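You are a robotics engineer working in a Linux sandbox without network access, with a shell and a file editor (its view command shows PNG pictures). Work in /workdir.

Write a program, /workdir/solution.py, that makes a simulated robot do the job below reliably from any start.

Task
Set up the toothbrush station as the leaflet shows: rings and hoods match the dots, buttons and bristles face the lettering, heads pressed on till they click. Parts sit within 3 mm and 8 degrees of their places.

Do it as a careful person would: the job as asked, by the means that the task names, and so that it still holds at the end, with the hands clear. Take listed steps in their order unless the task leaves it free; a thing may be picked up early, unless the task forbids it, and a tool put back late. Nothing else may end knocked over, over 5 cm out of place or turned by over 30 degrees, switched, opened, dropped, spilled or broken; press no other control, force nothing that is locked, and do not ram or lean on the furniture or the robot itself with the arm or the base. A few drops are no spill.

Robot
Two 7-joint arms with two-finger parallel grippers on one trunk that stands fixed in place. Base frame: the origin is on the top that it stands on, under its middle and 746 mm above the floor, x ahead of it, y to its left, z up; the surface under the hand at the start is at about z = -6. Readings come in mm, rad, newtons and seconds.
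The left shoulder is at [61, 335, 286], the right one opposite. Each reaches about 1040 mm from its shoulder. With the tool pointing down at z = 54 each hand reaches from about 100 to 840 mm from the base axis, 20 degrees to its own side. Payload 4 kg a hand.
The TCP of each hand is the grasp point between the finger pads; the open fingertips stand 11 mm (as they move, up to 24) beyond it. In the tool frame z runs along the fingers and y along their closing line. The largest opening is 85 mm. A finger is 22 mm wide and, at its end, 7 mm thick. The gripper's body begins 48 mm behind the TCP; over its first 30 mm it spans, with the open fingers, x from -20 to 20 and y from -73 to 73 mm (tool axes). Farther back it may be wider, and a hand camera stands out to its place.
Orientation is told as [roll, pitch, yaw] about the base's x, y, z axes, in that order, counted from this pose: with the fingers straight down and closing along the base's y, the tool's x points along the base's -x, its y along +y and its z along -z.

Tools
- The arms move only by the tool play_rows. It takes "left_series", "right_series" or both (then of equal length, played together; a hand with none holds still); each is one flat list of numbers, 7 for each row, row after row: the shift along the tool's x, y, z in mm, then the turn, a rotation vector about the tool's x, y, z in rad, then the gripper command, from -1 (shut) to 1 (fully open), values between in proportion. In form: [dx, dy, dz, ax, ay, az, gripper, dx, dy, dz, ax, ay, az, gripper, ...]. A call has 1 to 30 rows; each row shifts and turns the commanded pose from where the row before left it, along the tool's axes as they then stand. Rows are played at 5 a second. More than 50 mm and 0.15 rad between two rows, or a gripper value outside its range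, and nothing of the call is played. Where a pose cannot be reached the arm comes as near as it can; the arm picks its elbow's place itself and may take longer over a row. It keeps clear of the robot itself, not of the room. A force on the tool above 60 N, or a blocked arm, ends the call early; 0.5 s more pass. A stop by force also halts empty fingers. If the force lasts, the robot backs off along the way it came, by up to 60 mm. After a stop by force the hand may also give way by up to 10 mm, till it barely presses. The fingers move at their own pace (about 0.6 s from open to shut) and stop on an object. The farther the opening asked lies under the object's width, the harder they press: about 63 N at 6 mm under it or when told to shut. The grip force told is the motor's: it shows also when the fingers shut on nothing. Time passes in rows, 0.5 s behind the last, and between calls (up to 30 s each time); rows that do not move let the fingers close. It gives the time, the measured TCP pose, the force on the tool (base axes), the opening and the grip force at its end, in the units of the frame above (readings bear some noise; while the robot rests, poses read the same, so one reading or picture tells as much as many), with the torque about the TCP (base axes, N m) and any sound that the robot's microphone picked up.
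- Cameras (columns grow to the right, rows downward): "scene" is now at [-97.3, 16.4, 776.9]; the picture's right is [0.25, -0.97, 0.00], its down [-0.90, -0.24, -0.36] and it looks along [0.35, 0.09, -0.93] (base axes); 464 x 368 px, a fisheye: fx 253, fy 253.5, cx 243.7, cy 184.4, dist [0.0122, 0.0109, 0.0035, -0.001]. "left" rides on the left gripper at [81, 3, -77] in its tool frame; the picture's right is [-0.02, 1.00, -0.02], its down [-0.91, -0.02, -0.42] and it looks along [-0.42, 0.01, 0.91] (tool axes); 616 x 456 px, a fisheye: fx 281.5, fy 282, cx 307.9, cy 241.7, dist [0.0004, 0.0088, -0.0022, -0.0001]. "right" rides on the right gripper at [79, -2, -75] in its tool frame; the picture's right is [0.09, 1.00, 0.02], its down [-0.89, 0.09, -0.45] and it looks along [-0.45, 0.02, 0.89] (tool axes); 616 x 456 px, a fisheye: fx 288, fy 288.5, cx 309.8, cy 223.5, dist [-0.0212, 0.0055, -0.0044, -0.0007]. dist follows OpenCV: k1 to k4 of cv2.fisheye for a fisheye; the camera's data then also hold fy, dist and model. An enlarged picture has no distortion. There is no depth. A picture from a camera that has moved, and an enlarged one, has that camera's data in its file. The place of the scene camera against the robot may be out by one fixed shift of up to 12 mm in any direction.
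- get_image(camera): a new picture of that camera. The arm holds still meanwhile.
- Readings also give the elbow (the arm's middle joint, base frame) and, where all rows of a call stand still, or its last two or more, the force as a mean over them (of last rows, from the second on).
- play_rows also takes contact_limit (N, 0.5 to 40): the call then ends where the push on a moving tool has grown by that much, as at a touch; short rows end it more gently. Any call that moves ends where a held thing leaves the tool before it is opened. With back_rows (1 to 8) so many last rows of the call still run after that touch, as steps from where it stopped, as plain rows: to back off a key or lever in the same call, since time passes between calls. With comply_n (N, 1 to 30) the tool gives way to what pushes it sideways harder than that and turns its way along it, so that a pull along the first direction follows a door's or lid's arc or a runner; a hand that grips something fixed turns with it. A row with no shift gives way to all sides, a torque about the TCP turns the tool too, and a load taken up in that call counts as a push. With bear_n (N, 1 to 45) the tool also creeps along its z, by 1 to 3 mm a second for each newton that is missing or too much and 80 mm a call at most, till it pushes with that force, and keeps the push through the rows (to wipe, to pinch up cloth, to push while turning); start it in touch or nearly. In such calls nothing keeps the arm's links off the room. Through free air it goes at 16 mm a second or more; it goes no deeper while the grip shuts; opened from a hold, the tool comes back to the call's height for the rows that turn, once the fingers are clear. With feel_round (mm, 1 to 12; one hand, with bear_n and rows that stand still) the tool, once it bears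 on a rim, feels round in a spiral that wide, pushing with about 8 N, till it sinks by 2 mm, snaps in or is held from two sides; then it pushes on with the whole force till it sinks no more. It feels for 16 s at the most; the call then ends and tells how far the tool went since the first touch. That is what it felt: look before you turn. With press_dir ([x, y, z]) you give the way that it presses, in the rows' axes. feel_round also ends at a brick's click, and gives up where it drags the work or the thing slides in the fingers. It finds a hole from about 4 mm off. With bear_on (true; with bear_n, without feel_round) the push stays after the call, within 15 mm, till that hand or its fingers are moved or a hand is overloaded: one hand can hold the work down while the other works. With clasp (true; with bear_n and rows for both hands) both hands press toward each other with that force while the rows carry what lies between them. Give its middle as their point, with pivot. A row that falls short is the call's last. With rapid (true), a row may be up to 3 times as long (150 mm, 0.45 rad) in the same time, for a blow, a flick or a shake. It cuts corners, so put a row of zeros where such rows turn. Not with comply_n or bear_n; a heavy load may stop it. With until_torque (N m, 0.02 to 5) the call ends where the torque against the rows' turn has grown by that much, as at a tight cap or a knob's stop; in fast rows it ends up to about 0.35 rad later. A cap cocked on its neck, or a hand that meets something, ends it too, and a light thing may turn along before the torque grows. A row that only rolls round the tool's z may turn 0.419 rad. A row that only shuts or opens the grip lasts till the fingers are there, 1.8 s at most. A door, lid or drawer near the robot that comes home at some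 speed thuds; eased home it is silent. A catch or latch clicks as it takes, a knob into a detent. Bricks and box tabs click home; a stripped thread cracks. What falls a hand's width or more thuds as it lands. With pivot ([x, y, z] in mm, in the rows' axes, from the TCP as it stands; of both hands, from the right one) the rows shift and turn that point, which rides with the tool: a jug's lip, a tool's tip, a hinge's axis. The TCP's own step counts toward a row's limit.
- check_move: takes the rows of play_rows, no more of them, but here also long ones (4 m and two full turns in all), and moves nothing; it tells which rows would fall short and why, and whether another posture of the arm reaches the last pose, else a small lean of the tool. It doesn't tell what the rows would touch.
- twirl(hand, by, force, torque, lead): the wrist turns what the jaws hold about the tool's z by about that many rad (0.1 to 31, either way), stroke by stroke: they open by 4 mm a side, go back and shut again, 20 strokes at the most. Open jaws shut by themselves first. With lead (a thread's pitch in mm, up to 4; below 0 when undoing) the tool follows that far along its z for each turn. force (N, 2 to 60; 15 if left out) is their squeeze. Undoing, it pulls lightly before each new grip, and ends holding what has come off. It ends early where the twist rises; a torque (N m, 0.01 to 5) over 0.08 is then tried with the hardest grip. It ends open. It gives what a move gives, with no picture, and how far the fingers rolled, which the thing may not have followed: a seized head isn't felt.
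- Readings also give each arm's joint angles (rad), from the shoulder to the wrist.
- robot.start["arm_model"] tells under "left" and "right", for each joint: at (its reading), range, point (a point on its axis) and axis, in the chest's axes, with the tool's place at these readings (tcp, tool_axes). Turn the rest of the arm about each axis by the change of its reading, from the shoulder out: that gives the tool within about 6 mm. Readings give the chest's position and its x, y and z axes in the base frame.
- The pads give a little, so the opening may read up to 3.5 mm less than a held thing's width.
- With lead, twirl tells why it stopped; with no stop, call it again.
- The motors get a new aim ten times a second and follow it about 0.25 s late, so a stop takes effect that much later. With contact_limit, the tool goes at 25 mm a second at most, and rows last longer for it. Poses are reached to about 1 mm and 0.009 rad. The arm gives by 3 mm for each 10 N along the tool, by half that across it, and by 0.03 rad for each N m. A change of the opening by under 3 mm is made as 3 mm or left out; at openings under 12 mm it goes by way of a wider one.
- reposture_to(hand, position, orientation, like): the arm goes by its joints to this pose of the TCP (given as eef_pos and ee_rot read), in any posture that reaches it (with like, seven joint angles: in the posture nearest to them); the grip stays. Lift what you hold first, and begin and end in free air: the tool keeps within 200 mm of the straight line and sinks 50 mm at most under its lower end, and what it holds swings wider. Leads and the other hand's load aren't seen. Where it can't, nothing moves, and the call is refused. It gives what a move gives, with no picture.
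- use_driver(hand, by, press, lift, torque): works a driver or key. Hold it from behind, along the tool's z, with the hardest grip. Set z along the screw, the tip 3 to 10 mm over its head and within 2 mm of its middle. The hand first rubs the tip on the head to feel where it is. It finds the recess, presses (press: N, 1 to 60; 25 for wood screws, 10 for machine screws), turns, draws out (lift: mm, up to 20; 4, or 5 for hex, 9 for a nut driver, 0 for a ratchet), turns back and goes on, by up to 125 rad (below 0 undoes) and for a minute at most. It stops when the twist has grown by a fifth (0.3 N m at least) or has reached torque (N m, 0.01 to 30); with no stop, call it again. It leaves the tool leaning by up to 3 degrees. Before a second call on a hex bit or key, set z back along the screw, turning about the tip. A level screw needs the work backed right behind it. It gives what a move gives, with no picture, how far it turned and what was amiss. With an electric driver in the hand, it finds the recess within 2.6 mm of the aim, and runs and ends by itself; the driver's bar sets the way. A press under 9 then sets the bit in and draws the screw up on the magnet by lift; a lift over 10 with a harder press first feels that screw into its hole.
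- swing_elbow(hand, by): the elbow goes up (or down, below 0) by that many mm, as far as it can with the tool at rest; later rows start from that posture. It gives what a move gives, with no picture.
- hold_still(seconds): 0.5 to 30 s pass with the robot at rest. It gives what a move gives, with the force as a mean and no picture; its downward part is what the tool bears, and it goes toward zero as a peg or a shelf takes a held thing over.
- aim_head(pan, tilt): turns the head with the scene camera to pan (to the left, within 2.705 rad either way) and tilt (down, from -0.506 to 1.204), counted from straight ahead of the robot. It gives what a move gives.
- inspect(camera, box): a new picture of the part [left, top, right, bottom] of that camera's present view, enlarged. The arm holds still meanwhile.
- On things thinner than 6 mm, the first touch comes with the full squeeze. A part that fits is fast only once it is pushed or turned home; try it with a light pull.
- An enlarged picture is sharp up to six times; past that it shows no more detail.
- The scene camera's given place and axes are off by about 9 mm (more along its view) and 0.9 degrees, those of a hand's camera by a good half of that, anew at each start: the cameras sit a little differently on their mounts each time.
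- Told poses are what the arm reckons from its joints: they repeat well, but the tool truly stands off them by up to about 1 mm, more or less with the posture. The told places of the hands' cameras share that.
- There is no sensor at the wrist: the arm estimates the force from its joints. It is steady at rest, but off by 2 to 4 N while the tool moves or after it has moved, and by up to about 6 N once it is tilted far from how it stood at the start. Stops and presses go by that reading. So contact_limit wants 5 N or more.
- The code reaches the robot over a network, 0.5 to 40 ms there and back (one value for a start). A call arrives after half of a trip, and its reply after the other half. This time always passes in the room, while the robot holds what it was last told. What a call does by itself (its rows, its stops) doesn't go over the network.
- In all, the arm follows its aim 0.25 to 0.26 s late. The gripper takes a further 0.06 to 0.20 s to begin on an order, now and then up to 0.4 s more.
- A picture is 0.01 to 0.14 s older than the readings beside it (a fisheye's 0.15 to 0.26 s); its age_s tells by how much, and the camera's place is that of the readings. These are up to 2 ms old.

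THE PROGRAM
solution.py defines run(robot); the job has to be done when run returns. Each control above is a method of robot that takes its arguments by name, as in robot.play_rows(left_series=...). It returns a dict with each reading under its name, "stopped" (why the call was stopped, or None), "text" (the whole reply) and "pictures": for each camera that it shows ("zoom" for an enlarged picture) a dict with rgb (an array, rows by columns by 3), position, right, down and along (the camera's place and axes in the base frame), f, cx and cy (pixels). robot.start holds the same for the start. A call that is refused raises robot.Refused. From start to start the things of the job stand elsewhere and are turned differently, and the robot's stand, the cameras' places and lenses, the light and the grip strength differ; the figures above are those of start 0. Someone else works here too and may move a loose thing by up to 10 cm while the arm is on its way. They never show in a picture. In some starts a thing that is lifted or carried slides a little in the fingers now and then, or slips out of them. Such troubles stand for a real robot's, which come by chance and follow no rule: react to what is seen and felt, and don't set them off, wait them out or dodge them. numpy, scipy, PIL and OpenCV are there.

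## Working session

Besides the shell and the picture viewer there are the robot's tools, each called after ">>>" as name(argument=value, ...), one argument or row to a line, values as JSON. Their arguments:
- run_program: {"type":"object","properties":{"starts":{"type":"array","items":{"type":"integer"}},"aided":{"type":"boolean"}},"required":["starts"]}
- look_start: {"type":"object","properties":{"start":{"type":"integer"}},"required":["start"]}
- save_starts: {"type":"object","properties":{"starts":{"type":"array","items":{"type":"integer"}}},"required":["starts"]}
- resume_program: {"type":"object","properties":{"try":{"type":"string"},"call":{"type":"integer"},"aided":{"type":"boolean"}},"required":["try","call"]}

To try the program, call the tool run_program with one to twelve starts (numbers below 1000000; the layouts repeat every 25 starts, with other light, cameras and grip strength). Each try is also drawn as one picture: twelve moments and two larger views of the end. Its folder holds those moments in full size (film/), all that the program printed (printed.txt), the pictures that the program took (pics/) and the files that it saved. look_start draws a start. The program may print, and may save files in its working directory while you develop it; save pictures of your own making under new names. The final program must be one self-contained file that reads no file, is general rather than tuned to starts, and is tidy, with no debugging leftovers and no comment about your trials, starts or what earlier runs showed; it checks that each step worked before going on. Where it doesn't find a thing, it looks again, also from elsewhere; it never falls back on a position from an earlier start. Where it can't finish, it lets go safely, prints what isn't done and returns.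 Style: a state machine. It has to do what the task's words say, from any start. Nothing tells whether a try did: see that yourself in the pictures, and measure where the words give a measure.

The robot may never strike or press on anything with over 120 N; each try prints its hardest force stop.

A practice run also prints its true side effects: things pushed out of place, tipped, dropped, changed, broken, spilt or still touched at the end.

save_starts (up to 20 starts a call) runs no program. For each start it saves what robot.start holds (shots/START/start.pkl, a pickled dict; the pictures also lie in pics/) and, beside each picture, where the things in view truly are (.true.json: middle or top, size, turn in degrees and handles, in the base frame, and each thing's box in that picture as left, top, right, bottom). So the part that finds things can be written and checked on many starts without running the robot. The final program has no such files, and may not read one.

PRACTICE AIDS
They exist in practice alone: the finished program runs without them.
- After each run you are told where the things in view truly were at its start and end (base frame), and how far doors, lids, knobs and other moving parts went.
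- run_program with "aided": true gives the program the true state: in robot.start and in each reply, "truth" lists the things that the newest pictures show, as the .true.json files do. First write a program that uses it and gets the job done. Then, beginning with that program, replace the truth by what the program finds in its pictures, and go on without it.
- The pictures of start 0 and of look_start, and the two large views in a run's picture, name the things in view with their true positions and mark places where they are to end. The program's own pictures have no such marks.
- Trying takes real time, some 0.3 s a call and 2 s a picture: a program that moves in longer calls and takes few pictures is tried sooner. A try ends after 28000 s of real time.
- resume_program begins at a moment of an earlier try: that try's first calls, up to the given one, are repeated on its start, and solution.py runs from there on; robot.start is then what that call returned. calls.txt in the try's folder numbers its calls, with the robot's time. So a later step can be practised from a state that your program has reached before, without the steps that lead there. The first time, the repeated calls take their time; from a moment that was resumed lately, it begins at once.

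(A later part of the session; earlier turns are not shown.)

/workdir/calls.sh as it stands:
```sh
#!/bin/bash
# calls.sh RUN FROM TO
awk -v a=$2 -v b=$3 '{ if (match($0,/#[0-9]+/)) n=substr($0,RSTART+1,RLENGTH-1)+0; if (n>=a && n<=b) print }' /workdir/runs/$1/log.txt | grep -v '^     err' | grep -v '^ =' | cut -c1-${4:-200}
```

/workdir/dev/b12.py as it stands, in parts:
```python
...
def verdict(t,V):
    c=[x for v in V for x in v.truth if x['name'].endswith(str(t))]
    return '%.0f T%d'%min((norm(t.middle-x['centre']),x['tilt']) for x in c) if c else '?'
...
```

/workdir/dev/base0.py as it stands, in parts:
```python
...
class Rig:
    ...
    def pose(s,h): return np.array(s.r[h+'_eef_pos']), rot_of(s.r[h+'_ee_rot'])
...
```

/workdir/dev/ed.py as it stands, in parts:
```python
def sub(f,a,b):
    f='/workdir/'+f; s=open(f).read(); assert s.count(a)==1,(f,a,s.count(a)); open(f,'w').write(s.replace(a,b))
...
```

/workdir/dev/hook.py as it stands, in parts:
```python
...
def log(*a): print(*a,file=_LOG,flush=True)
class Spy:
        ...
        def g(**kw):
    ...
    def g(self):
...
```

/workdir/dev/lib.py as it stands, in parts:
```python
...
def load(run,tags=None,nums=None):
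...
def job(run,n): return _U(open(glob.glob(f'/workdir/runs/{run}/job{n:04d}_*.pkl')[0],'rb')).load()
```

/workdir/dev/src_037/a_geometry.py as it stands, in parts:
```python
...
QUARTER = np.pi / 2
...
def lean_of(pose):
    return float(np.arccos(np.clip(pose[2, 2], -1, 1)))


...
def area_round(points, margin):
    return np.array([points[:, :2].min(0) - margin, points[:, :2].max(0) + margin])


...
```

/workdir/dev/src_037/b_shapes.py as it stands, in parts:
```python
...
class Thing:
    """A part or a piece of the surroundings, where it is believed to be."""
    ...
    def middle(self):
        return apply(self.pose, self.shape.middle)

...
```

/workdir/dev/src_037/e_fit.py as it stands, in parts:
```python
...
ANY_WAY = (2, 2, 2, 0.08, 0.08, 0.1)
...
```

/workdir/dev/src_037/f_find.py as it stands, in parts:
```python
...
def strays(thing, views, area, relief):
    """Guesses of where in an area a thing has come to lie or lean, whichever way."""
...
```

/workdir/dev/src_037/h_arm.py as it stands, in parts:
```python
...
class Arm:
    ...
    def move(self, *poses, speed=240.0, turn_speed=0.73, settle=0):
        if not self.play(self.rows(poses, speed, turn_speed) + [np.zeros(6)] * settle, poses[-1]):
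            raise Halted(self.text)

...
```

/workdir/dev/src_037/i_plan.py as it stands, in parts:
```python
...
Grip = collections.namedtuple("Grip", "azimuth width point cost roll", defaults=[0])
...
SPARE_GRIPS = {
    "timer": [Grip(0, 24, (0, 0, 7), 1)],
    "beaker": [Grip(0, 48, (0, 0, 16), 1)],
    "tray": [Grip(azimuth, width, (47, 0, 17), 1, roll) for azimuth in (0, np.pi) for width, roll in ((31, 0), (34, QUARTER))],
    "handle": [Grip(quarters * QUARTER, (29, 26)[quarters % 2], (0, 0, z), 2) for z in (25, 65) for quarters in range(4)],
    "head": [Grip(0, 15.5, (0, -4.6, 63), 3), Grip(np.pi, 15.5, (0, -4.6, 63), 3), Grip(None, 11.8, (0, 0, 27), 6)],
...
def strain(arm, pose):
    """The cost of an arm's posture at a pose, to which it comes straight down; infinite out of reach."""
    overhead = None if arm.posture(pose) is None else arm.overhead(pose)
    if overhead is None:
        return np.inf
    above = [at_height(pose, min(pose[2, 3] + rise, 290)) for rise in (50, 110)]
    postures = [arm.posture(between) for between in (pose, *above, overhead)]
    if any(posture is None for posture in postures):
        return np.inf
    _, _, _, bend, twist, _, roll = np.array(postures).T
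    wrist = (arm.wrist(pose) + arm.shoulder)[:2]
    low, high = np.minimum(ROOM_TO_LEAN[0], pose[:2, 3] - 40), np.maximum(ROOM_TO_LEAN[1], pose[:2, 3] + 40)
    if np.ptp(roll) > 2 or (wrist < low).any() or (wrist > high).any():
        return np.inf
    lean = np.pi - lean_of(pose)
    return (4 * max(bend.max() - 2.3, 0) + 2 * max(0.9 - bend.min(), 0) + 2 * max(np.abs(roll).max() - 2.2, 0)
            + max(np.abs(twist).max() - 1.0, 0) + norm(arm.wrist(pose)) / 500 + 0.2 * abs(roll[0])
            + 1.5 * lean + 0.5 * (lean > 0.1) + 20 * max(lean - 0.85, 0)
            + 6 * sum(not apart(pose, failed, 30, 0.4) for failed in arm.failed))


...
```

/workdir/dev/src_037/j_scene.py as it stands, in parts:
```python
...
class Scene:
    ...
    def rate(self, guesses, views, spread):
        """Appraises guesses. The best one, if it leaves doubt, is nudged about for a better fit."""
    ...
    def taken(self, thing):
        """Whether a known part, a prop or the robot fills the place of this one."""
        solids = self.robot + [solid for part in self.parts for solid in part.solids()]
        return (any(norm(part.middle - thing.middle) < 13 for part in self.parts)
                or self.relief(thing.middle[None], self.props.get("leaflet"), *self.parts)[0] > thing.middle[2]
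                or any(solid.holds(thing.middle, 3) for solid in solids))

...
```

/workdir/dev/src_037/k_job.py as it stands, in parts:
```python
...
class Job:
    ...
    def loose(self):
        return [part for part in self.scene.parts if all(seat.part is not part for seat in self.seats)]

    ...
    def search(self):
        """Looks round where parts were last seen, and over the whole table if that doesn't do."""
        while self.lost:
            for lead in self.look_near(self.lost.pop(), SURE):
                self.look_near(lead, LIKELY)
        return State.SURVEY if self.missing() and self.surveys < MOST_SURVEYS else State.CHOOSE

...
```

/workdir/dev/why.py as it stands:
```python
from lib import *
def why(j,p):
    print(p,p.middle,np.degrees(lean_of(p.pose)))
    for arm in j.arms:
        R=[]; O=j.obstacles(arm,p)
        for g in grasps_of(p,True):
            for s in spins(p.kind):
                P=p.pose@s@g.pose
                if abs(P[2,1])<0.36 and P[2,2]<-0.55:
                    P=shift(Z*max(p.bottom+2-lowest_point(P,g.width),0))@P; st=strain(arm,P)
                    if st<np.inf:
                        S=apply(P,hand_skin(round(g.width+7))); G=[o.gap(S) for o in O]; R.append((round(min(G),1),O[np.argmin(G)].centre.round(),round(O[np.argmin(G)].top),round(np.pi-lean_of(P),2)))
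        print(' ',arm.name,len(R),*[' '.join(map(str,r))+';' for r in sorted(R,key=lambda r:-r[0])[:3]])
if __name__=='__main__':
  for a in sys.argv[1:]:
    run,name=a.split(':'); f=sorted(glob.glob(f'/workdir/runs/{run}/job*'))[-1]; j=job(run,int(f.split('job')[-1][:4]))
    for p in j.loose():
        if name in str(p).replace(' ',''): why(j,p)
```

```bash
cd /workdir && cat src/h_arm.py src/g_hand.py
```

```text
# ---------------------------------------------------------------- an arm

ROW_TIME = 0.2
TRAVEL_Z = 330.0
GIVE = 0.33  # mm for each newton along the tool
TOLD_ZERO = np.diag([-1.0, 1.0, -1.0])


class Halted(Exception):
    """A move ended before its goal."""


class Arm:
    """One arm with its hand camera. aim is the commanded pose of the tool, pose the measured one."""

    def __init__(self, robot, name):
        self.robot = robot
        self.name = name
        model = robot.start["arm_model"][name]
        axes, points = np.array(model["axis"]), np.array(model["point"])
        self.shoulder = np.array(robot.start["chest position"]) + (*points[0, :2], points[1, 2])
        self.side = np.sign(self.shoulder[1])
        links = np.diff([points[1], points[3], points[5], model["tcp"]], axis=0)
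        self.links = norm(links)
        self.senses = np.sign([axes[0, 2], 1, 1, 1, axes[4] @ links[1], 1, axes[6] @ links[2]])
        self.asked = FULL_OPENING
        self.clicks = 0
        self.failed = []
        picture = robot.start["pictures"][name]
        self.camera = Camera(name, picture)
        self.read(robot.start)
        self.aim = self.pose
        self.mount = inverse(self.pose) @ told_pose(picture)

    def read(self, reply):
        self.pose = shift(reply[f"{self.name}_eef_pos"] + self.camera.bias)
        self.pose[:3, :3] = Rotation.from_euler("xyz", reply[f"{self.name}_ee_rot"]).as_matrix() @ TOLD_ZERO
        self.force = np.array(reply.get(f"{self.name}_mean force", reply[f"{self.name}_ft_force"]))
        self.opening = reply[f"{self.name}_opening"]
        self.squeeze = reply[f"{self.name}_gripper_force"]
        self.joints = np.array(reply[f"{self.name}_joint angles"]) * self.senses
        self.text = reply["text"]
        self.clicks += any(sound in self.text.partition("heard:")[2] for sound in ("snap", "click"))

    def wrist(self, pose):
        """Where the wrist is at a pose of the tool, seen from the shoulder."""
        return pose[:3, 3] - pose[:3, 2] * self.links[2] - self.shoulder

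    def posture(self, pose, strict=True):
        """The joint angles that reach a pose with the elbow straight up; if strict, None near a limit."""
        wrist = self.wrist(pose)
        upper, fore, _ = self.links
        span, pan = np.clip(norm(wrist), upper - fore + 1, upper + fore - 1), heading(wrist)
        lift = np.arccos(unit(wrist)[2]) - np.arccos((upper ** 2 + span ** 2 - fore ** 2) / (2 * upper * span))
        bend = np.arccos((span ** 2 - upper ** 2 - fore ** 2) / (2 * upper * fore))
        rest = inverse(turn(Z * pan) @ turn(Y * (lift + bend))) @ pose @ turn(Z * np.pi)
        twist, nod, roll = heading(rest[:, 2]), lean_of(rest), np.arctan2(rest[2, 1], -rest[2, 0])
        at_mast = self.side * wrist[1] < -275 and abs(pan) > 1.42
        within = (norm(wrist[:2]) > 90 and not at_mast and abs(pan) < 2.6 and 0.35 < bend < 2.49 and abs(twist) < 2.2
                  and 0.15 < nod < 1.95 and abs(roll) < 2.95)
        return np.array([pan, lift, 0.0, bend, twist, nod, roll]) if within or not strict else None

    def reached(self, posture):
        """The tool's pose at these joint angles."""
        pan, lift, swivel, bend, twist, nod, roll = posture
        upper, fore, tool = (Z * length for length in self.links)
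        return (standing(self.shoulder, pan) @ turn(Y * lift) @ standing(upper, swivel) @ turn(Y * bend)
                @ standing(fore, twist) @ turn(Y * nod) @ standing(tool, roll + np.pi))

    def overhead(self, pose):
        """The pose at travel height above this one, leaning less if the wrist needs that; None out of reach."""
        pose = at_height(pose, TRAVEL_Z)
        for share in (0, 0.15, 0.3):
            option = pose @ turn(np.cross(pose[2, :3], Z) * share)
            if self.posture(option) is not None:
                return option
        return None

    def arc(self, goal, least=0):
        """Poses at travel height, from above the tool to above a goal, that keep every joint in its range."""
        start, goal = (at_height(pose, TRAVEL_Z) if self.overhead(pose) is None else self.overhead(pose)
                       for pose in (self.aim, goal))
        first, last = self.posture(start, strict=False), self.posture(goal, strict=False)
        change = last - first
        way = abs(change[0]) * max(norm(self.wrist(pose)[:2]) for pose in (start, goal))
        angle = max(abs(change[6] - change[0]), abs(change[4]))
        count = max(least, way / 40, norm((goal - start)[:3, 3]) / 35, angle / 0.12)
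        return [at_height(self.reached(posture), TRAVEL_Z) for posture in np.linspace(first, last, int(count) + 2)]

    def rows(self, poses, speed, turn_speed):
        """Rows that lead from the commanded pose through poses in straight lines."""
        rows, last = [], self.aim
        for pose in poses:
            way, twist = pose[:3, 3] - last[:3, 3], rotvec(inverse(last) @ pose)
            count = int(max(norm(way) / speed, norm(twist) / turn_speed) / ROW_TIME + 0.999)
            for index in range(count):
                axes = (last @ turn(twist * index / count))[:3, :3]
                rows.append([*(way @ axes / count), *(twist / count)])
            last = pose
        return rows

    def series(self, rows):
        command = np.clip(2 * self.asked / FULL_OPENING - 1, -1, 1)
        return {f"{self.name}_series": [float(value) for row in rows for value in (*row, command)]}

    def play(self, rows, goal, **options):
        """Plays rows that end at goal. Returns whether the tool got there."""
        for first in range(0, len(rows), 30):
            reply = self.robot.play_rows(**self.series(rows[first:first + 30]), **options)
            self.read(reply)
            if reply["stopped"] or "out of reach" in self.text:
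                self.aim = self.pose
                return False
        arrived = norm((goal - self.pose)[:3, 3]) < 30
        self.aim = goal if arrived else self.pose
        return arrived

    def move(self, *poses, speed=240.0, turn_speed=0.73, settle=0):
        if not self.play(self.rows(poses, speed, turn_speed) + [np.zeros(6)] * settle, poses[-1]):
            raise Halted(self.text)

    def back_off(self):
        """Takes the hand away from the mast or the arm's own column, and brings the elbow up again."""
        away = min(((self.aim[:3, 3] - post) * (1, 1, 0) for post in (self.shoulder, X * -40)), key=norm)
        goal = shift(20 * (unit(away) + Z)) @ self.aim
        self.play(self.rows([goal], 150, 0.3), goal)
        with contextlib.suppress(self.robot.Refused):
            self.read(self.robot.swing_elbow(hand=self.name, by=200))

    def feel(self, pose):
        """Goes straight down toward a pose. Returns whether it was stopped on the way, as by a touch."""
        if self.play(self.rows([pose], 25, 0.3), pose, contact_limit=8):
            return False
        self.aim = at_height(pose, self.pose[2, 3])
        return True

    def bear(self, force):
        """Goes down till the tool presses with about that force."""
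        for _ in range(3):
            if self.force[2] < force - 6:
                self.move(shift(Z * -GIVE * (force - self.force[2])) @ self.aim, speed=15)

    def ease(self):
        """Takes the pressure off the tool."""
        self.move(at_height(self.aim, self.pose[2, 3]), speed=30)

    def grip(self, opening):
        self.asked = opening
        self.play([np.zeros(6)], self.aim)

    def swing(self, pose, posture=None, splits=3):
        """Goes to a pose by the joints, which brings the elbow up. A way that is refused is halved."""
        posture = self.posture(pose, strict=False) if posture is None else posture
        angles = Rotation.from_matrix(pose[:3, :3] @ TOLD_ZERO).as_euler("xyz")
        try:
            reply = self.robot.reposture_to(hand=self.name, position=(pose[:3, 3] - self.camera.bias).tolist(),
                                            orientation=angles.tolist(), like=(posture * self.senses).tolist())
        except self.robot.Refused:
            if not splits:
                raise
            halfway = (self.joints + posture) / 2
            self.swing(at_height(self.reached(halfway), (self.aim + pose)[2, 3] / 2), halfway, splits - 1)
            self.swing(pose, posture, splits - 1)
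        else:
            self.read(reply)
            self.aim = self.pose if reply["stopped"] else pose
            if reply["stopped"]:
                raise Halted(self.text)

    def manages(self, poses):
        """Whether rows would get the tool through these poses."""
        rows = self.rows(poses[::-(len(poses) // 30 + 1)][::-1], 1e4, 20)
        return not rows or "fall short" not in self.robot.check_move(**self.series(rows))["text"]

    def follow(self, poses, loaded=False):
        """Goes along a way. Where the upper arm stands upright, rows let the elbow wander: an empty hand swings then."""
        postures = np.array([self.posture(pose, strict=False) for pose in (self.aim, *poses)])
        wanders = (np.abs(self.joints - postures[0]).max() > 0.4
                   or (postures[:, 1].min() < 0.15 and np.ptp(postures[:, 0]) > 0.1))
        if not self.manages(poses) if loaded else wanders:
            height = max(TRAVEL_Z, *(pose[2, 3] for pose in poses))
            self.move(at_height(poses[0], height))
            with contextlib.suppress(self.robot.Refused):
                self.swing(at_height(poses[-1], height))
            poses = [*(at_height(pose, height) for pose in self.arc(poses[-1])), poses[-1]]
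        self.move(*poses, settle=2)

    def viewpoint(self, target, distance, azimuth, tilt):
        """The tool's pose at which the camera looks straight at a target from that far."""
        pose = hand_pose((0, 0, 0), azimuth, tilt)
        lens = pose @ self.mount
        return shift(target - lens[:3, 2] * distance - lens[:3, 3]) @ pose

    def before_lens(self, points):
        return apply(inverse(self.pose @ self.mount @ self.camera.correction), points)

    def faces(self, point):
        """Whether a point lies well within the camera's field."""
        right, down, _ = unit(self.before_lens(point))
        return abs(right) < 0.64 and abs(down) < 0.5

    def solids(self):
        return [solid.moved(self.pose) for solid in (PALM, *finger_solids(round(self.opening)))]

    def look(self, points):
        """A view of the room round these points."""
        if apart(self.aim, self.pose, 1.7, 0.013):
            self.aim = self.pose
        reply = self.robot.inspect(camera=self.name, box=self.camera.box(self.before_lens(points)))
        return View(self.camera, reply["pictures"]["zoom"], self.solids())
# ---------------------------------------------------------------- the hand's body

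FULL_OPENING = 85.0


def hand_pose(position, azimuth, tilt=0.0):
    """The tool pointing down with its camera toward azimuth; a tilt above 0 lowers the camera."""
    return standing(position, azimuth) @ turn(Y * tilt) @ turn(X * np.pi)


def tip_reach(opening):
    """How far the fingertips stand beyond the TCP."""
    return np.sqrt(57.0 ** 2 - (opening / 2 - 6) ** 2) - 32.7


@functools.lru_cache(None)
def finger_solids(opening):
    inner, tip = opening / 2, tip_reach(opening)
    elbow = 69 - 7 * (opening / FULL_OPENING) ** 2
    solids = []
    for side in (-1, 1):
        def plate(half, *section):
            return np.array([(x, side * y, z) for x in (-half, half) for y, z in section])

        pad = side * inner, side * (inner + 7.5)
        solids += [
            Solid("pad", corners((-11, 11), pad, (tip - 38, tip - 3.5)), corners((-7.5, 7.5), pad, [tip])),
            Solid("back", plate(8, (inner + 7, tip - 3), (inner + 14, tip - 6), (inner + 14, tip - 40),
                                (inner + 7, tip - 40))),
            Solid("knuckle", plate(13.5, (inner + 1, tip - 38), (inner + 14, tip - 37), (inner + 30, tip - 43),
                                   (inner + 33, tip - 52), (inner + 1, tip - 52))),
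            Solid("link", plate(19.5, (inner + 19, tip - 51), (inner + 24, tip - 44), (inner + 32, tip - 47),
                                (elbow + 6, -88), (elbow - 6, -94))),
            Solid("link", plate(19.5, (inner + 1, tip - 40), (inner + 13, tip - 40), (inner + 14, tip - 48),
                                (20, -80), (7, -76)))]
    return solids


PALM = Solid("palm", corners((-19, 19), (-22, 22), [-49]), corners((-19, 19), (-42, 42), (-75, -100)))
BODY_SOLIDS = [
    PALM,
    lathe("wrist", (-92, 38), (-260, 40), (-330, 48)),
    Solid("plug", corners((-58, -33), (-18, 18), (-83, -122))),
    Solid("camera", corners((62, 98), (-16, 16), (-76, -118))),
    Solid("visor", corners((30, 78), (-46, 46), (-133, -175)))]


@functools.lru_cache(None)
def hand_skin(opening):
    """Points all over the hand, in the tool's frame."""
    return np.vstack([solid.skin(8 if solid.paint == "link" else 4) for solid in finger_solids(opening)]
                     + [solid.skin(12) for solid in BODY_SOLIDS])


def lowest_point(pose, opening):
    return (hand_skin(round(opening)) @ pose[2, :3]).min() + pose[2, 3]
```

```bash
cd /workdir && ./calls.sh 037_start55 259 270 170 | grep -v '^>>' ; echo; ./calls.sh 037_start55 301 317 190 | grep -v '^>>'; grep -h "#306" runs/037_start55/log.txt | head -1 | cut -c150-700
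```

```text
   look #259 APPROACH handle
 * track handle True [0.18 0.19 0.08] 0.0° [0.84 0.92]  TRUTH-err [-0.8  1.2 -0.8] 0.3° tilt 0
   #260 421.2 play 1  l [260.4, 445.6, 181.6] [0.0, 0.0, -1.166] F [1.5, -2.2, -1.0] Tz -0.14 o 40.8 0.0 q [-0.5, 0.0, 0.0, 2.3, 0.0, 0.8, -1.4]  
   #261 424.7 play 15 {'contact_limit': 8} l [260.2, 445.5, 110.7] [-0.002, 0.0, -1.166] F [-0.2, 0.9, 2.6] Tz 0.08 o 40.8 0.1 q [-0.5, 0.2, 0.0, 2.5, -0.0, 0.5, -1.4]  
   #262 426.8 play 1  l [260.1, 445.5, 110.8] [-0.002, 0.0, -1.166] F [-0.5, 0.9, 2.4] Tz 0.05 o 27.2 64.9 q [-0.5, 0.2, 0.0, 2.5, -0.0, 0.5, -1.4]  
   #263 428.1 play 4  l [261.3, 446.2, 110.6] [-0.014, -0.002, -1.166] F [-2.6, -1.2, 28.5] Tz 0.08 o 27.2 64.2 q [-0.5, 0.2, 0.0, 2.4, -0.0, 0.5, -1.4]  
   #264 433.5 play 24  l [262.2, 446.3, 110.8] [-0.003, 0.0, -1.318] F [-0.1, -1.4, 27.7] Tz -0.03 o 27.2 64.9 q [-0.6, 0.2, -0.1, 2.4, 0.0, 0.5, -1.3]  
   #265 438.8 play 24  l [262.9, 446.5, 110.6] [0.0, 0.0, -1.473] F [1.5, -1.5, 27.2] Tz 0.0 o 27.2 64.4 q [-0.6, 0.2, -0.1, 2.4, 0.1, 0.5, -1.2]  
   #266 439.8 play 2  l [260.5, 445.3, 110.8] [0.0, 0.002, -1.475] F [1.3, -1.0, 2.9] Tz -0.1 o 27.2 64.7 q [-0.6, 0.2, -0.1, 2.4, 0.1, 0.5, -1.2]  
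   #267 440.7 play 1  l [260.5, 445.2, 110.8] [-0.002, 0.002, -1.475] F [1.5, -0.8, 2.6] Tz -0.1 o 36.4 0.0 q [-0.6, 0.2, -0.1, 2.4, 0.1, 0.5, -1.2]  
   #268 442.7 play 7  l [260.5, 446.0, 186.6] [-0.002, 0.002, -1.473] F [-1.2, -0.4, 0.8] Tz -0.18 o 36.4 0.2 q [-0.7, 0.0, -0.1, 2.3, 0.0, 0.8, -1.1]  
   #269 443.8 play 3  l [259.9, 445.3, 330.3] [0.002, 0.005, -1.473] F [0.7, -1.0, -1.0] Tz -0.11 o 36.4 0.0 q [-0.7, -0.2, -0.1, 1.9, -0.0, 1.4, -1.1]  
   #270 451.9 repo 0  l [261.8, 357.8, 329.4] [-0.004, -0.152, 1.571] F [-0.1, 1.4, 1.4] Tz -0.02 o 36.4 0.0 q [0.1, -0.3, -0.0, 2.0, 0.2, 1.4, 1.5]  

   look #301 APPROACH handle
 * track handle True [-0.46 -0.2   0.02] 0.0° [0.8  0.91]  TRUTH-err [ 1.8  1.1 -0.9] -0.5° tilt 0
   #302 495.2 play 1  l [270.8, 393.6, 181.0] [0.0, 0.002, 2.229] F [0.0, -0.6, -0.2] Tz -0.1 o 40.8 0.0 q [-0.2, -0.0, 0.1, 2.3, -0.0, 0.8, 1.2]  
   #303 498.8 play 15 {'contact_limit': 8} l [271.0, 393.7, 110.7] [0.002, 0.002, 2.229] F [-1.2, 0.1, 4.6] Tz -0.04 o 40.8 0.2 q [-0.3, 0.2, 0.1, 2.5, -0.0, 0.5, 1.2]  
   #304 500.4 play 1  l [271.0, 393.7, 110.8] [0.0, 0.004, 2.22] F [-1.1, 0.7, 4.1] Tz 0.02 o 27.2 64.0 q [-0.3, 0.2, 0.1, 2.5, -0.0, 0.5, 1.3]  
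   #305 501.7 play 4  l [271.3, 393.7, 110.7] [0.0, 0.002, 2.22] F [-5.0, -1.0, 30.9] Tz 0.02 o 27.2 64.9 q [-0.3, 0.2, 0.1, 2.5, -0.0, 0.5, 1.3]  
   #306 505.8 play 24  l [262.3, 388.6, 110.7] [-0.002, -0.012, 2.199] F [-0.7, -0.4, 9.0] Tz -0.05 o 27.2 64.7 q [-1.2, 0.4, -1.1, 2.5, 0.6, 0.6, 0.5] stopped in row 3 (left hand): the forc
!! EXC twist #306 Halted ['stops so far: 1, the hardest at 63 N', 'stopped in row 3 (left hand): the force on the tool passed its limit at 63 N (the readings are from after the stop); the co
   #307 506.5 play 1  l [262.8, 388.6, 110.8] [-0.005, -0.012, 2.203] F [-2.4, -0.6, 6.4] Tz -0.1 o 27.2 64.1 q [-1.1, 0.3, -1.1, 2.5, 0.6, 0.6, 0.5]  ['stops so far: 1, the hardest at 63 N'
   #309 510.0 play 11  l [270.2, 393.2, 260.5] [-0.009, -0.003, 1.664] F [0.1, -0.7, -0.2] Tz -0.1 o 27.2 64.6 q [-1.8, 0.5, -2.1, 2.1, 0.5, 1.3, 1.1]  ['stops so far: 1, the hardest at 63 N
   #310 511.7 play 6  l [269.8, 393.6, 197.1] [-0.009, -0.003, 1.664] F [0.9, -0.7, 1.5] Tz -0.03 o 27.2 64.2 q [-1.7, 0.5, -1.8, 2.3, 0.5, 1.0, 1.0]  ['stops so far: 1, the hardest at 63 N'
   look #311 AIM handle
   look #312 AIM handle
 * aim handle foot [ 2.34 -0.41  0.02] rot [-0.01  1.41  0.  ] [0.83 0.69]  TRUTH-err [ 1.3  0.2 -1.7] -0.7° tilt 1 goal [-0.14  1.49  0.  ]
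   #313 513.1 play 1  l [269.8, 394.7, 196.5] [-0.01, -0.026, 1.663] F [0.7, -1.7, 1.4] Tz -0.03 o 27.2 64.5 q [-1.7, 0.4, -1.8, 2.3, 0.6, 1.0, 1.0]  ['stops so far: 1, the hardest at 63 N']
   #314 516.8 play 19 {'contact_limit': 8} l [270.5, 395.1, 127.7] [-0.007, -0.026, 1.663] F [0.7, 0.2, 1.7] Tz 0.01 o 27.2 64.8 q [-1.3, 0.5, -1.4, 2.4, 0.7, 0.8, 0.9] stopped in row 16 (le
 * insert handle [ 2.05  0.85 16.87] RELEASE clicks 0
   #315 517.7 play 1  l [270.5, 395.1, 127.6] [-0.007, -0.026, 1.663] F [1.1, 0.5, 0.8] Tz 0.0 o 36.4 0.0 q [-1.3, 0.5, -1.4, 2.4, 0.7, 0.8, 0.9]  ['stops so far: 1, the hardest at 63 N']
   #316 519.6 play 7  l [269.4, 395.4, 203.2] [-0.009, -0.026, 1.663] F [-1.2, -1.3, 0.0] Tz -0.1 o 36.4 0.1 q [-1.7, 0.4, -1.8, 2.3, 0.5, 1.0, 1.1]  ['stops so far: 1, the hardest at 63 N']
   #317 520.7 play 3  l [268.6, 394.9, 329.6] [-0.012, -0.024, 1.665] F [0.1, -1.1, -0.4] Tz -0.14 o 36.4 0.1 q [-1.9, 0.5, -2.2, 2.0, 0.4, 1.5, 1.1]  ['stops so far: 1, the hardest at 63 N'
5] stopped in row 3 (left hand): the force on the tool passed its limit at 63 N (the readings are from after the stop); the commanded pose is now the measured one ['stops so far: 1, the hardest at 63 N', 'stopped in row 3 (left hand): the force on the tool passed its limit at 63 N (the readings are from after the stop); the commanded pose is now the measured one']
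```

```bash
cd /workdir && python - <<'E'
import glob,re,numpy as np
# statistics of forces in TWIST over recent runs
F=[]
for f in sorted(glob.glob('runs/03[0-7]_*/log.txt')):
    st=None
    for l in open(f):
        if l.startswith('>>'): st=l.split()[1]
        elif st=='TWIST' and ' play ' in l:
            m=re.search(r'play (\d+).* F \[([^\]]*)\] Tz (\S+)',l)
            v=np.array([float(x) for x in m.group(2).replace(',',' ').split()])
            F.append((int(m.group(1)),np.hypot(*v[:2]),v[2],float(m.group(3)),'stopped' in l,f[5:17]))
R=[x for x in F if x[0]>15]
print(len(R)); A=np.array([x[1:4] for x in R]); print(np.percentile(np.abs(A),[5,25,50,75,95,99,100],axis=0).round(1))
print([x for x in F if x[4]])
B=np.array([x[1:4] for x in F if x[0]<=15]); print(np.percentile(np.abs(B),[5,25,50,75,95,99,100],axis=0).round(1))
E
```

```text
241
[[ 0.7 14.1  0. ]
 [ 1.4 21.8  0.1]
 [ 2.1 27.   0.1]
 [ 3.  30.1  0.2]
 [ 4.6 34.7  0.4]
 [ 6.  37.1  0.6]
 [ 8.8 38.6  0.8]]
[(24, np.float64(0.8062257748298549), np.float64(9.0), -0.05, True, '037_start55/')]
[[ 0.4  0.2  0. ]
 [ 1.4  1.7  0. ]
 [ 2.5 28.   0.1]
 [ 3.9 31.5  0.2]
 [ 6.1 33.7  0.4]
 [ 7.7 35.6  0.5]
 [ 8.3 37.1  0.8]]
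```

```bash
cd /workdir && cat src/f_find.py; sed -n 95,165p src/b_shapes.py
```

```text
# ---------------------------------------------------------------- finding things

# The sides, other than the foot, on which a part can lie.
SIDES = {"timer": (X,), "beaker": (X, Z), "ring": (X,), "tray": (X, Y, Z), "hood": (X, Y, Z),
         "handle": (X, -X, Y, -Y), "head": (X, -X, Y, -Y)}


def resting(thing, down):
    """The thing lying on that side, with its middle above the origin."""
    planes = ConvexHull(thing.shape.points - thing.shape.middle).equations
    face = planes[(planes[:, :3] @ down / -planes[:, 3]).argmax()]
    roll = unit(np.cross(face[:3], -Z) + 1e-6 * X) * np.arccos(np.clip(-face[2], -1, 1))
    return thing.at(shift(Z * -face[3]) @ turn(roll) @ shift(-thing.shape.middle))


def spun(thing, angle):
    """The thing turned about the upright line through its middle."""
    return thing.at(standing(thing.middle, angle) @ shift(-thing.middle) @ thing.pose)


def coverage(paint, views, area, step, heights):
    """A map of an area (two corners), indexed [y, x]: the share of the views that show a paint at these heights."""
    cells = tuple(int(count) + 1 for count in (area[1] - area[0]) / step)
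    sums = np.zeros((2, *cells[::-1]), np.float32)
    for view, z in itertools.product(views, heights):
        plane = np.array([[step, 0, area[0][0]], [0, step, area[0][1]], [0, 0, z], [0, 0, 1]])
        for total, layer in zip(sums, (paint, "clear")):
            total += cv2.warpPerspective(view.layer(layer), view.matrix @ plane, cells,
                                         flags=cv2.INTER_NEAREST | cv2.WARP_INVERSE_MAP)
    return sums[0] / (sums[1] + 75 * len(heights))


def blobs(thing, views, area, z):
    """Places in an area at which all views show about as much of the paint as this thing has."""
    points = np.vstack([solid.points for solid in thing.solids() if solid.paint == thing.shape.solids[0].paint])
    size = np.sqrt(ConvexHull(points[:, :2]).volume / np.pi)
    step = max(size / 8, 2.5)
    low, height = z + points[:, 2].min(), np.ptp(points[:, 2])
    levels = np.array((0.2, 0.5, 0.8) if height > 2.5 * size else (0.6,))
    votes = coverage(thing.paint, views, area, step, low + levels * height) ** 2
    score = cv2.GaussianBlur(votes, (0, 0), 0.6 * size / step) - cv2.GaussianBlur(votes, (0, 0), 1.6 * size / step)
    return [np.r_[area[0] + step * np.array(index[::-1]), 0] for index in peaks(score, int(size / step), 0.006, 30)]


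def best_views(thing, views, most=5, blockers=()):
    """The few views that show a thing most fully and sharply."""
    points = thing.points()[::len(thing.shape.points) // 24 + 1]
    worth = []
    for view in views:
        seen = view.shows(points)
        for solid in blockers if seen.any() else ():
            seen &= ~solid.hides(points, view.eye)
        worth.append(seen.mean() ** 2 * view.pixels_per_mm(thing.middle))
    return [views[index] for index in np.argsort(worth)[::-1][:most] if worth[index] > 0.02]


def contrast(thing, views, shifts, depth, blockers=()):
    """For each shift of a thing, how much more of its paint lies inside its contour than outside."""
    total, weight = np.zeros(len(shifts)), 6.0
    wall = 12 * (thing.kind == "tray")  # its outside may look as black as its inside
    for view in views:
        edge = contour(thing, view, blockers)
        some = np.flatnonzero(edge.painted)[::edge.painted.sum() // 48 + 1]
        pixels = view.project(edge.points[some] + shifts[:, None])
        zoom = view.pixels_per_mm(edge.points[some])[:, None]
        across = edge.normals[some] * np.maximum(depth * zoom, 1.5)
        beyond = pixels + 1.3 * across + edge.normals[some] * zoom * wall
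        inside, outside = view.share(thing.paint, np.stack([pixels - across, beyond]))
        seen = view.share("clear", beyond)
        total += ((inside - outside) * seen).sum(1)
        weight = weight + seen.sum(1)
    return total / weight


def close_in(thing, views, blockers=(), period=0.0):
    """The thing shifted and turned on its support to where it stands out most, and how much it does."""
    radius = norm((thing.points() - thing.middle)[:, :2]).max()
    step = max(radius / 10, 1.5)
    angles = np.linspace(0, period, int(period * radius / step / 2) + 1, endpoint=False) if period > 1 else [0]
    growths = [0]
    for count in (4, 2, 2, 2):
        span = np.arange(-count, count + 1) * step
        shifts = grid(span, span, 0).reshape(-1, 3)
        options = [spun(thing, angle).grown(growth) for angle in angles for growth in growths]
        scores = np.array([contrast(option, views, shifts, max(step, 1.2), blockers) for option in options])
        which, where = np.unravel_index(scores.argmax(), scores.shape)
        thing = options[which].at(shift(shifts[where]) @ options[which].pose)
        if scores.max() < 0.15 or step < 1:
            break
        changes = np.array([0, -1, 1]) * step / radius
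        angles, growths = changes if period > 1 else [0], changes / 2 if thing.kind == "leaflet" else [0]
        step /= 2
    return thing, scores.max()


def paint_cloud(thing, views, area, step, height, relief):
    """The relief of an area, and a block of cells [z, y, x] on it: how many views show a thing's paint there."""
    paints = {"white": ("white", "bright"), "black": ("black", "dark")}.get(thing.paint, [thing.paint])
    xs, ys = (low + step * np.arange(int((high - low) / step) + 1) for low, high in area.T)
    ground = relief(grid(xs, ys, 0))
    return ground, np.array([np.mean([coverage(paint, views, area, step, [z]) for paint in paints], 0) ** 3 * (z > ground)
                             for z in ground.min() + np.arange(0, height, step)])


def probes_of(thing, count, random):
    """Points of a thing's frame: so many within its painted bulk, and as many just outside it."""
    bulk = [solid for solid in thing.shape.solids if thing.kind != "handle" or solid.paint == "white"]
    points = random.uniform(thing.shape.points.min(0) - 7, thing.shape.points.max(0) + 7, (100 * count, 3))
    bore = 7.4 * thing.scale if thing.kind == "ring" else -np.inf
    core, near, far = (np.any([solid.holds(points, margin) for solid in bulk], 0) & (norm(points[:, :2]) > bore - margin)
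                       for margin in (-0.5, 2, 7))
    return np.array([points[core][:count], points[far & ~near][:count]])


def tumbled(thing, views, place, relief):
    """Guesses near a place, turned any way and let down on the relief, that best fill the thing's paint in the views."""
    radius, random = thing.shape.radius, np.random.default_rng(0)
    step, area = max(radius / 30, 1.5), area_round(place[None], 2 * radius + 20)
    ground, cloud = paint_cloud(thing, views, area, step, 2 * radius + 40, relief)
    probes = probes_of(thing, 60, random)
    centre = probes[0].mean(0)
    skin = np.vstack([solid.skin(radius / 5) for solid in thing.shape.solids])

    def cells(points, turns, spots):
        points = spots[:, None] + (points.reshape(-1, 3) - centre) @ turns.inv().as_matrix()
        indices = (points - (*area[0], ground.min()))[..., ::-1] / step + 0.5
        return points[..., 2].T, tuple(np.clip(indices, 0, np.array(cloud.shape) - 1).astype(int).T)

    for _ in range(5):
        turns = Rotation.from_quat(random.normal(size=(600, 4)))
        spots = place + random.normal(size=(600, 3)) * (radius / 3 + 8)
        for scatter in 0.5 * 0.75 ** np.arange(12):
            heights, indices = cells(skin, turns, spots)
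            spots[:, 2] += (ground[indices[1:]] - heights).max(0)
            inside, outside = cloud[cells(probes, turns, spots)[1]].reshape(*probes.shape[:2], -1).mean(1)
            kept = np.repeat(np.argsort(0.6 * outside - inside + 0.002 * spots[:, 2])[:10], 20)
            best = shift(spots[kept[0]]) @ turn(turns[kept[0]].as_rotvec())
            turns = Rotation.from_rotvec(random.normal(size=(len(kept), 3)) * scatter) * turns[kept]
            spots = spots[kept] + random.normal(size=(len(kept), 3)) * scatter * radius / 3
        yield from (thing.at(best @ turn(Y * flip) @ shift(-centre)) for flip in (0, np.pi))


def strays(thing, views, area, relief):
    """Guesses of where in an area a thing has come to lie or lean, whichever way."""
    step = 4.0
    ground, cloud = paint_cloud(thing, views, area, step, 70, relief)
    score = cv2.GaussianBlur(cloud.max(0), (0, 0), 1.2) - cv2.GaussianBlur(cloud.max(0), (0, 0), 6)
    for index in peaks(score, int(thing.shape.radius / step / 1.5), 0.03, 6):
        place = np.r_[area[0] + step * np.array(index[::-1]), ground[index]]
        yield from tumbled(thing, best_views(thing.at(shift(place)), views, 6), place, relief)


def aligned(view, thing, spread, blockers=()):
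    """A view moved so that it shows a thing just where that is known to be."""
    return view.moved(thing.pose @ inverse(fit(thing, [view], spread, blockers).pose))


def panel_darkness(handle, view, sight):
    """Points on a handle's panel and beside it, and how plainly the panel is the darker."""
    stripes = ((2, -14.7), (10, -12), (-10, -12))[:2 + (sight[1] < -0.5)]
    points = handle.point([corners([x * np.sign(sight[0])], [y], range(40, 84, 4)) for x, y in stripes])
    panel, *beside = view.brightness(points)
    return points[:2], ramp(np.min(beside, 0) - panel, 0.12, 0.42)


def mouth_darkness(hood, view):
    """Points in a hood's mouth and on its rim, and how plainly it is open there.

    Both ends of a lying hood are dark, but only its mouth is uneven."""
    curve, _ = hood.shape.marks[0]
    points = apply(hood.pose, [curve + unit(curve) * offset for offset in (-3.5, 1)])
    if abs(hood.pose[2, 2]) < 0.7:
        return points, ramp(view.brightness(hood.point(grid(range(-6, 7), range(-7, 8), 0))).std(), 0.11, 0.25)
    mouth, rim = view.brightness(points)
    return points, ramp(np.median(rim - mouth), 0.45, 1)


def shade(thing, views, blockers=()):
    """The evidence that a handle's panel or a hood's mouth is dark wherever it should show."""
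    curve, facing = thing.shape.marks[0]
    evidence = 0.0
    for view in views:
        sight = unit(apply(inverse(thing.pose), view.eye) - curve.mean(0))
        points, darkness = panel_darkness(thing, view, sight) if thing.kind == "handle" else mouth_darkness(thing, view)
        seen = view.shows(points).all(0)
        for solid in blockers if sight @ facing > 0.05 else ():
            seen &= ~solid.hides(points, view.eye).any(0)
        if thing.kind == "handle" or seen.mean() > 0.9:
            evidence += ramp(sight @ facing, 0.05, 0.35) * ((darkness - 0.35) * seen).mean()
    return evidence


def oriented(thing, views, blockers=()):
    """Of the ways round that give about the same contour, the one that the views bear out."""
    if thing.kind == "handle":
        twists = [turn(Z * angle) for angle in np.arange(12) * np.pi / 6]
        views = [aligned(view, thing, (1.5, 1.5, 1, 0, 0, 0), blockers) for view in views]
    elif thing.kind == "hood":
        twists = [turn(X * flip) @ turn(Z * angle) for flip in (0, np.pi) for angle in (0, QUARTER)]
    elif thing.kind == "head" and lean_of(thing.pose) < 0.3:
        twists = [standing(Y * y, angle) @ shift(Y * -y) for y in (-2.6, 2) for angle in np.arange(6) * np.pi / 3]
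    elif thing.kind == "tray" and lean_of(thing.pose) > 0.5:
        twists = [turn(X * QUARTER * quarters) for quarters in range(4)]
    else:
        return thing
    middle = shift(thing.shape.middle)
    options = []
    for twist in twists:
        option = thing.at(thing.pose @ middle @ twist @ inverse(middle))
        option.pose = shift(Z * (thing.bottom - option.bottom)) @ option.pose
        options.append(fit(option, views, ON_SUPPORT, blockers))
    return max(options, key=lambda option: 4 * agreement(option, views, blockers)[0] + 0.1 * (option is options[0])
               + (shade(option, views, blockers) if thing.shape.marks else 0))
                    lathe("pink", (13.7, 8), (24, 8), (36, 1)), lathe("pink", (36, 1), (48, 8), (58.3, 8))],
                   [(outline(72, 11), Z)]),
    "tray": Shape([loft("black", (34, 53, 13.8, 6.4), (34.1, 53, 13.8, 6.4)),
                   loft("steel", (0, 53, 14.5, 7), (34, 55, 15.8, 8.3))]),
    "beaker": Shape([lathe("cream", (0, 21.7), (2, 23.2), (78, 27.1))], [(outline(78, 25.1), Z)]),
    "handle": Shape([Solid("white", squircle(0, 11.5, 13), squircle(2, 13.2, 14.6), squircle(104, 13.2, 14.6),
                           squircle(128, 10.4, 11.6)),
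                     lathe("collar", (128, 7), (136, 7), (137, 6)),
                     lathe("steel", (137, 2), (160, 2), (161, 1))],
                    [on_front(-14.6, 64.5, 6, 32.3, 0.2), on_front(-15.4, 86.6, 4.7)]),
    "ring": Shape([lathe("own", (0, 10), (0.8, 10.7), (8.8, 10.7))], [(outline(8.8, 7.4), Z), (outline(0, 8), -Z)]),
    "head": Shape([lathe("white", (0, 8.4), (4, 8.4), (14, 6.5)),
                   lathe("white", (14, 6.5), (31, 5.4), (52, 3), (56, 2.8)),
                   loft("white", (55, 4.8, 2.2, 1.3), (56, 5.7, 3.1, 2.3), (76.3, 5.7, 3.1, 2.3), (77.3, 4.8, 2.2, 1.3)),
                   Solid("white", corners((-4.8, 4.8), (-12.4, -2.6), (57, 75.7)))]),
    "hood": Shape([loft("own", (0, 9.3, 10.9, 3.6), (27.2, 9.2, 10.8, 3.7), (29, 7.4, 9.1, 2))],
                  [(outline(0, 7, 8.8, 1.5), -Z)]),
    "station": Shape([loft("grey", (0, 170, 62, 3), (STATION_TOP, 170, 62, 3))],
                     [(outline(z, DOT_RADIUS, at=(x, y)), Z) for x, y, z in DOTS]
                     + [(outline(STATION_TOP, *size, at=at), Z) for _, at, size in WELLS]),
    "rack": Shape([loft("wood", (0, 112, 30, 1), (24.5, 112, 30, 1))],
                  [(outline(24.5, 15.7, 17.2, 5, at=at), Z) for at in RACK_SOCKETS]),
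    "board": Shape([loft("wood", (0, 110, 75, 1), (10, 110, 75, 1))]),
    "leaflet": Shape([Solid("white", corners((-210, 210), (0, 4), [4]), corners((-210, 210), (149, 153), [261])),
                      Solid("white", corners((-210, 210), (0, 186), (0, 4)))]),
}


class Thing:
    """A part or a piece of the surroundings, where it is believed to be."""

    def __init__(self, kind, scale, pose, colour=None):
        self.kind = kind
        self.scale = scale
        self.pose = pose
        self.colour = colour
        self.shape = SHAPES[kind].scaled(scale)
        self.paint = colour or self.shape.solids[0].paint

    def __str__(self):
        return f"{self.colour} {self.kind}" if self.colour else self.kind

    def at(self, pose):
        """The same thing at another pose."""
        twin = copy.copy(self)
        twin.pose = pose
        return twin

    def grown(self, share):
        return Thing(self.kind, self.scale * (1 + share), self.pose, self.colour) if share else self

    @property
    def middle(self):
        return apply(self.pose, self.shape.middle)

    @property
    def bottom(self):
        return self.points()[:, 2].min()

    @property
    def top(self):
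        return self.points()[:, 2].max()

    def point(self, nominal):
        return apply(self.pose, np.asarray(nominal, float) * self.scale)

    def points(self):
        return apply(self.pose, self.shape.points)

    def solids(self):
        return [solid.moved(self.pose) for solid in self.shape.solids]
```

```bash
cd /workdir/dev && cat b12.py t19.py ed.py
```

```text
from lib import *
import re,warnings; warnings.simplefilter('ignore')
def cases(pat):
  for f in sorted(glob.glob(f'/workdir/runs/{pat}/job*_SEARCH.pkl')):
    run=f.split('/')[3]; n=int(f.split('job')[-1][:4]); j=_U(open(f,'rb')).load()
    V=load(run,['SEARCH'],range(n,n+24))[:4]
    if V and j.lost: yield run,n,j,V
from lib import _U
def verdict(t,V):
    c=[x for v in V for x in v.truth if x['name'].endswith(str(t))]
    return '%.0f T%d'%min((norm(t.middle-x['centre']),x['tilt']) for x in c) if c else '?'
if __name__=='__main__':
  I=[]
  for run,n,j,V in cases(sys.argv[1]):
    if sys.argv[2:] and str(n) not in sys.argv[2:]: continue
    p=j.lost[-1]; S=j.scene; area=area_round(p.middle[None]*(1,1,0),170); m=Thing(p.kind,p.scale,np.eye(4),p.colour); t0=time.time()
    A=sorted(S.rate(S.flat_guesses(m,1,V,area,(-Z,*SIDES[p.kind])),V,ON_SUPPORT),key=lambda e:-e[0]); t1=time.time()
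    B=sorted(S.rate(strays(m,V,area,S.relief),V,ANY_WAY),key=lambda e:-e[0])
    s=''
    for R in A,B:
        R=[r for r in R if not S.taken(r[1])]
        far=[r for r in R if norm(r[1].middle-R[0][1].middle)>p.shape.radius]
        s+=' | '+('%.2f d%s L%.0f'%(R[0][0],verdict(R[0][1],V),np.degrees(lean_of(R[0][1].pose))) if R else '-')+(' (%.2f)'%far[0][0] if far else '')
    print(run[-2:],n,p,s,'%.0f+%.0fs'%(t1-t0,time.time()-t1),flush=True)
from lib import *
def ps(P): return '(%.0f %.0f %.0f %.0f° lean %.0f)'%(*P[:3,3],np.degrees(yaw_of(P)),np.degrees(lean_of(P)))
def dry(j,most=30,show=True):
    out=[]
    for k in range(most):
        for s in j.seats: s.inspected=True
        j.examined=set(j.scene.parts); j.surveys=99
        t=time.time(); r=j.choose(); m=j.move
        if r.name!='APPROACH': break
        tw=j.scene.rack_of(m.part.at(m.goal)) is not None
        out.append('%s%s:%s%.0f/%.1f,%.1f[%.0fs]'%('' if j.seat else 'TW-' if tw else 'DET-',m.part.kind,m.arm.name[0],m.cost-5,np.pi-lean_of(m.pick),np.pi-lean_of(m.goal@m.grasp),time.time()-t)+('' if j.seat or tw else ps(m.goal)))
        m.part.pose=m.goal
        if j.seat: j.seat.part=m.part
    left=[str(s) for s in j.seats if not s.part]
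    if show: print(' '.join(out).replace('[0s]',''),'LEFT',left)
    return out,left
def first(run): return job(run,min(int(f.split('job')[-1][:4]) for f in glob.glob(f'/workdir/runs/{run}/job*')))
if __name__=='__main__':
    for a in sys.argv[1:]:
        run,_,n=a.partition(':'); print(a); j=job(run,int(n)) if n else first(run); j.shifts.clear(); j.pressing=()
        for s in j.seats: s.tries=0
        for a in j.arms: a.failed=[]
        dry(j)
def sub(f,a,b):
    f='/workdir/'+f; s=open(f).read(); assert s.count(a)==1,(f,a,s.count(a)); open(f,'w').write(s.replace(a,b))
def between(f,a,b,new):
    f='/workdir/'+f; s=open(f).read(); i=s.index(a); j=s.index(b,i) if b else len(s); open(f,'w').write(s[:i]+new+s[j:])
```

```bash
cd /workdir/dev && python - <<'E'
from ed import *
sub('src/i_plan.py','''    "timer": [Grip(0, 24, (0, 0, 7), 1)],
''','''    "timer": [Grip(0, 24, (0, 0, 7), 1)],
    "ring": [Grip(0, 8.8, (0, 0, 4.4), 2, QUARTER)],
    "hood": [Grip(azimuth, 29, (0, 0, 14.5), 2, QUARTER) for azimuth in (0, np.pi)],
''')
sub('src/i_plan.py','''    "ring": [Grip(0, 8.8, (0, 0, 4.4), 2, QUARTER)],
''','''    "ring": [Grip(azimuth, 8.8, (0, 0, 4.4), 2, QUARTER) for azimuth in (0, np.pi)],
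''')
sub('src/i_plan.py','''    return (4 * max(bend.max() - 2.3, 0) + 2 * max(0.9 - bend.min(), 0) + 2 * max(np.abs(roll).max() - 2.2, 0)
''','''    return (np.interp(bend.max(), (2.3, 2.42, 2.5), (0, 0.5, 3)) + 2 * max(0.9 - bend.min(), 0) + 2 * max(np.abs(roll).max() - 2.2, 0)
''')
E
grep -n "SYMMETRY =" -A1 ../src/*.py; ls ../runs/037_start50/job12* ../runs/037_start81/job07* ../runs/037_start50/job02*| xargs -n1 basename | tr '\n' ' '; python t19.py 037_start50:1244 037_start81:755; python b12.py 037_start55 349
```

```text
../src/b_shapes.py:88:SYMMETRY = {"timer": 24, "beaker": 24, "ring": 24, "tray": 2, "hood": 2, "rack": 2, "board": 2,
../src/b_shapes.py-89-            "handle": 1, "head": 1, "station": 1, "leaflet": 1}
job0208_APPROACH.pkl job0208_CHOOSE.pkl job0223_INSERT.pkl job0228_INSPECT.pkl job0235_CHOOSE.pkl job0235_SEARCH.pkl job0251_CHOOSE.pkl job0251_SEARCH.pkl job0267_CHOOSE.pkl job0267_EXAMINE.pkl job0299_APPROACH.pkl job1202_APPROACH.pkl job1215_INSERT.pkl job1220_APPROACH.pkl job1234_SEARCH.pkl job1250_CHOOSE.pkl job1250_INSPECT.pkl job1258_CHOOSE.pkl job1258_SEARCH.pkl job1273_CHOOSE.pkl job1273_SEARCH.pkl job1289_CHOOSE.pkl job1289_FINISH.pkl job0714_INSERT.pkl job0719_APPROACH.pkl job0731_SEARCH.pkl job0748_CHOOSE.pkl job0748_INSPECT.pkl job0755_CHOOSE.pkl job0755_SEARCH.pkl job0759_CHOOSE.pkl job0759_SEARCH.pkl job0762_CHOOSE.pkl job0762_FINISH.pkl 037_start50:1244Traceback (most recent call last):
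  File "/workdir/dev/t19.py", line 20, in <module>
    run,_,n=a.partition(':'); print(a); j=job(run,int(n)) if n else first(run); j.shifts.clear(); j.pressing=()
                                          ~~~^^^^^^^^^^^^
  File "/workdir/dev/lib.py", line 61, in job
    def job(run,n): return _U(open(glob.glob(f'/workdir/runs/{run}/job{n:04d}_*.pkl')[0],'rb')).load()
                                   ~~~~~~~~~~~~~~~~~~~~~~~~~~~~~~~~~~~~~~~~~~~~~~~~~~^^^
IndexError: list index out of range
```

```bash
cd /workdir/dev && python t19.py 037_start50:1250 037_start81:748; python b12.py 037_start55 349; python - <<'E'
from why import *
j=job('037_start50',267)
for p in j.loose():
    if p.kind=='beaker': why(j,p)
print([ (str(s),bool(s.part)) for s in j.seats if s.kind=='beaker'], j.scene.props['rack'].pose[:3,3])
E
```

```text
037_start50:1250
DET-hood:l30/0.3,0.3[13s](397 393 5 150° lean 90) hood:l11/0.8,0.8 LEFT []
037_start81:748
DET-hood:r30/0.5,0.5[7s](150 74 9 90° lean 90) hood:l7/0.8,0.8 LEFT []
beaker [256.33 309.78  19.65] 87.08083754350413
  left 14 -12.3 [191. 274.] 19 0.49; -12.4 [197. 301.] 132 0.6; -12.5 [191. 274.] 19 0.84;
  right 10 -22.2 [280. 370.] 800 0.6; -46.6 [280. 370.] 800 0.6; -66.8 [280. 370.] 800 0.6;
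[('beaker', True), ('beaker', False)] [190.95 273.59  -6.01]
```

```bash
cd /workdir/dev && cat > t32.py <<'E'
from b12 import *
j=job('037_start55',343); p=j.move.part; S=j.scene; S.parts.remove(p)
V=load('037_start55',['SEARCH'],range(350,365)); print([v.number for v in V])
print([(t['centre'],t['tilt']) for t in V[0].truth if 'handle' in t['name']],[q.middle for q in S.parts if q.kind=='handle'])
area=area_round(p.middle[None]*(1,1,0),190); m=Thing(p.kind,p.scale,np.eye(4),p.colour); t1=time.time()
G=list(strays(m,V,area,S.relief)); print(len(G),[(verdict(g,V),int(np.degrees(lean_of(g.pose))),S.taken(g)) for g in G[::2]])
B=sorted(S.rate(G,V,ANY_WAY),key=lambda e:-e[0])
for r in B[:4]: print('%.2f d%s L%.0f'%(r[0],verdict(r[1],V),np.degrees(lean_of(r[1].pose))),S.taken(r[1]))
print(time.time()-t1)
E
python t32.py
```

```text
[352, 356, 360, 364]
[([258.0, 442.0, 76.0], 0), ([239.0, 363.0, 73.0], 32), ([268.0, 338.0, 76.0], 0), ([275.0, 285.0, 76.0], 0)] [array([257.12, 443.81,  74.96]), array([286.25, 286.43,  75.2 ]), array([276.26, 339.38,  75.04])]
60 [('135 T0', 91, False), ('110 T0', 90, False), ('113 T0', 90, False), ('119 T0', 89, False), ('106 T0', 90, False), ('133 T0', 93, False), ('120 T0', 89, False), ('215 T32', 93, True), ('121 T0', 88, False), ('113 T0', 89, False), ('110 T0', 88, False), ('108 T0', 90, False), ('87 T0', 89, False), ('96 T0', 94, False), ('113 T0', 88, False), ('76 T32', 90, False), ('69 T32', 89, False), ('123 T0', 89, False), ('81 T32', 89, False), ('78 T32', 91, False), ('130 T0', 89, False), ('190 T0', 89, False), ('221 T0', 89, False), ('169 T0', 89, False), ('239 T0', 89, False), ('107 T0', 89, False), ('83 T0', 89, False), ('83 T0', 89, False), ('134 T0', 89, False), ('107 T0', 89, False)]
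0.33 d120 T0 L87 False
0.32 d168 T0 L85 False
0.32 d120 T0 L90 False
0.31 d119 T0 L84 False
4.184301137924194
```

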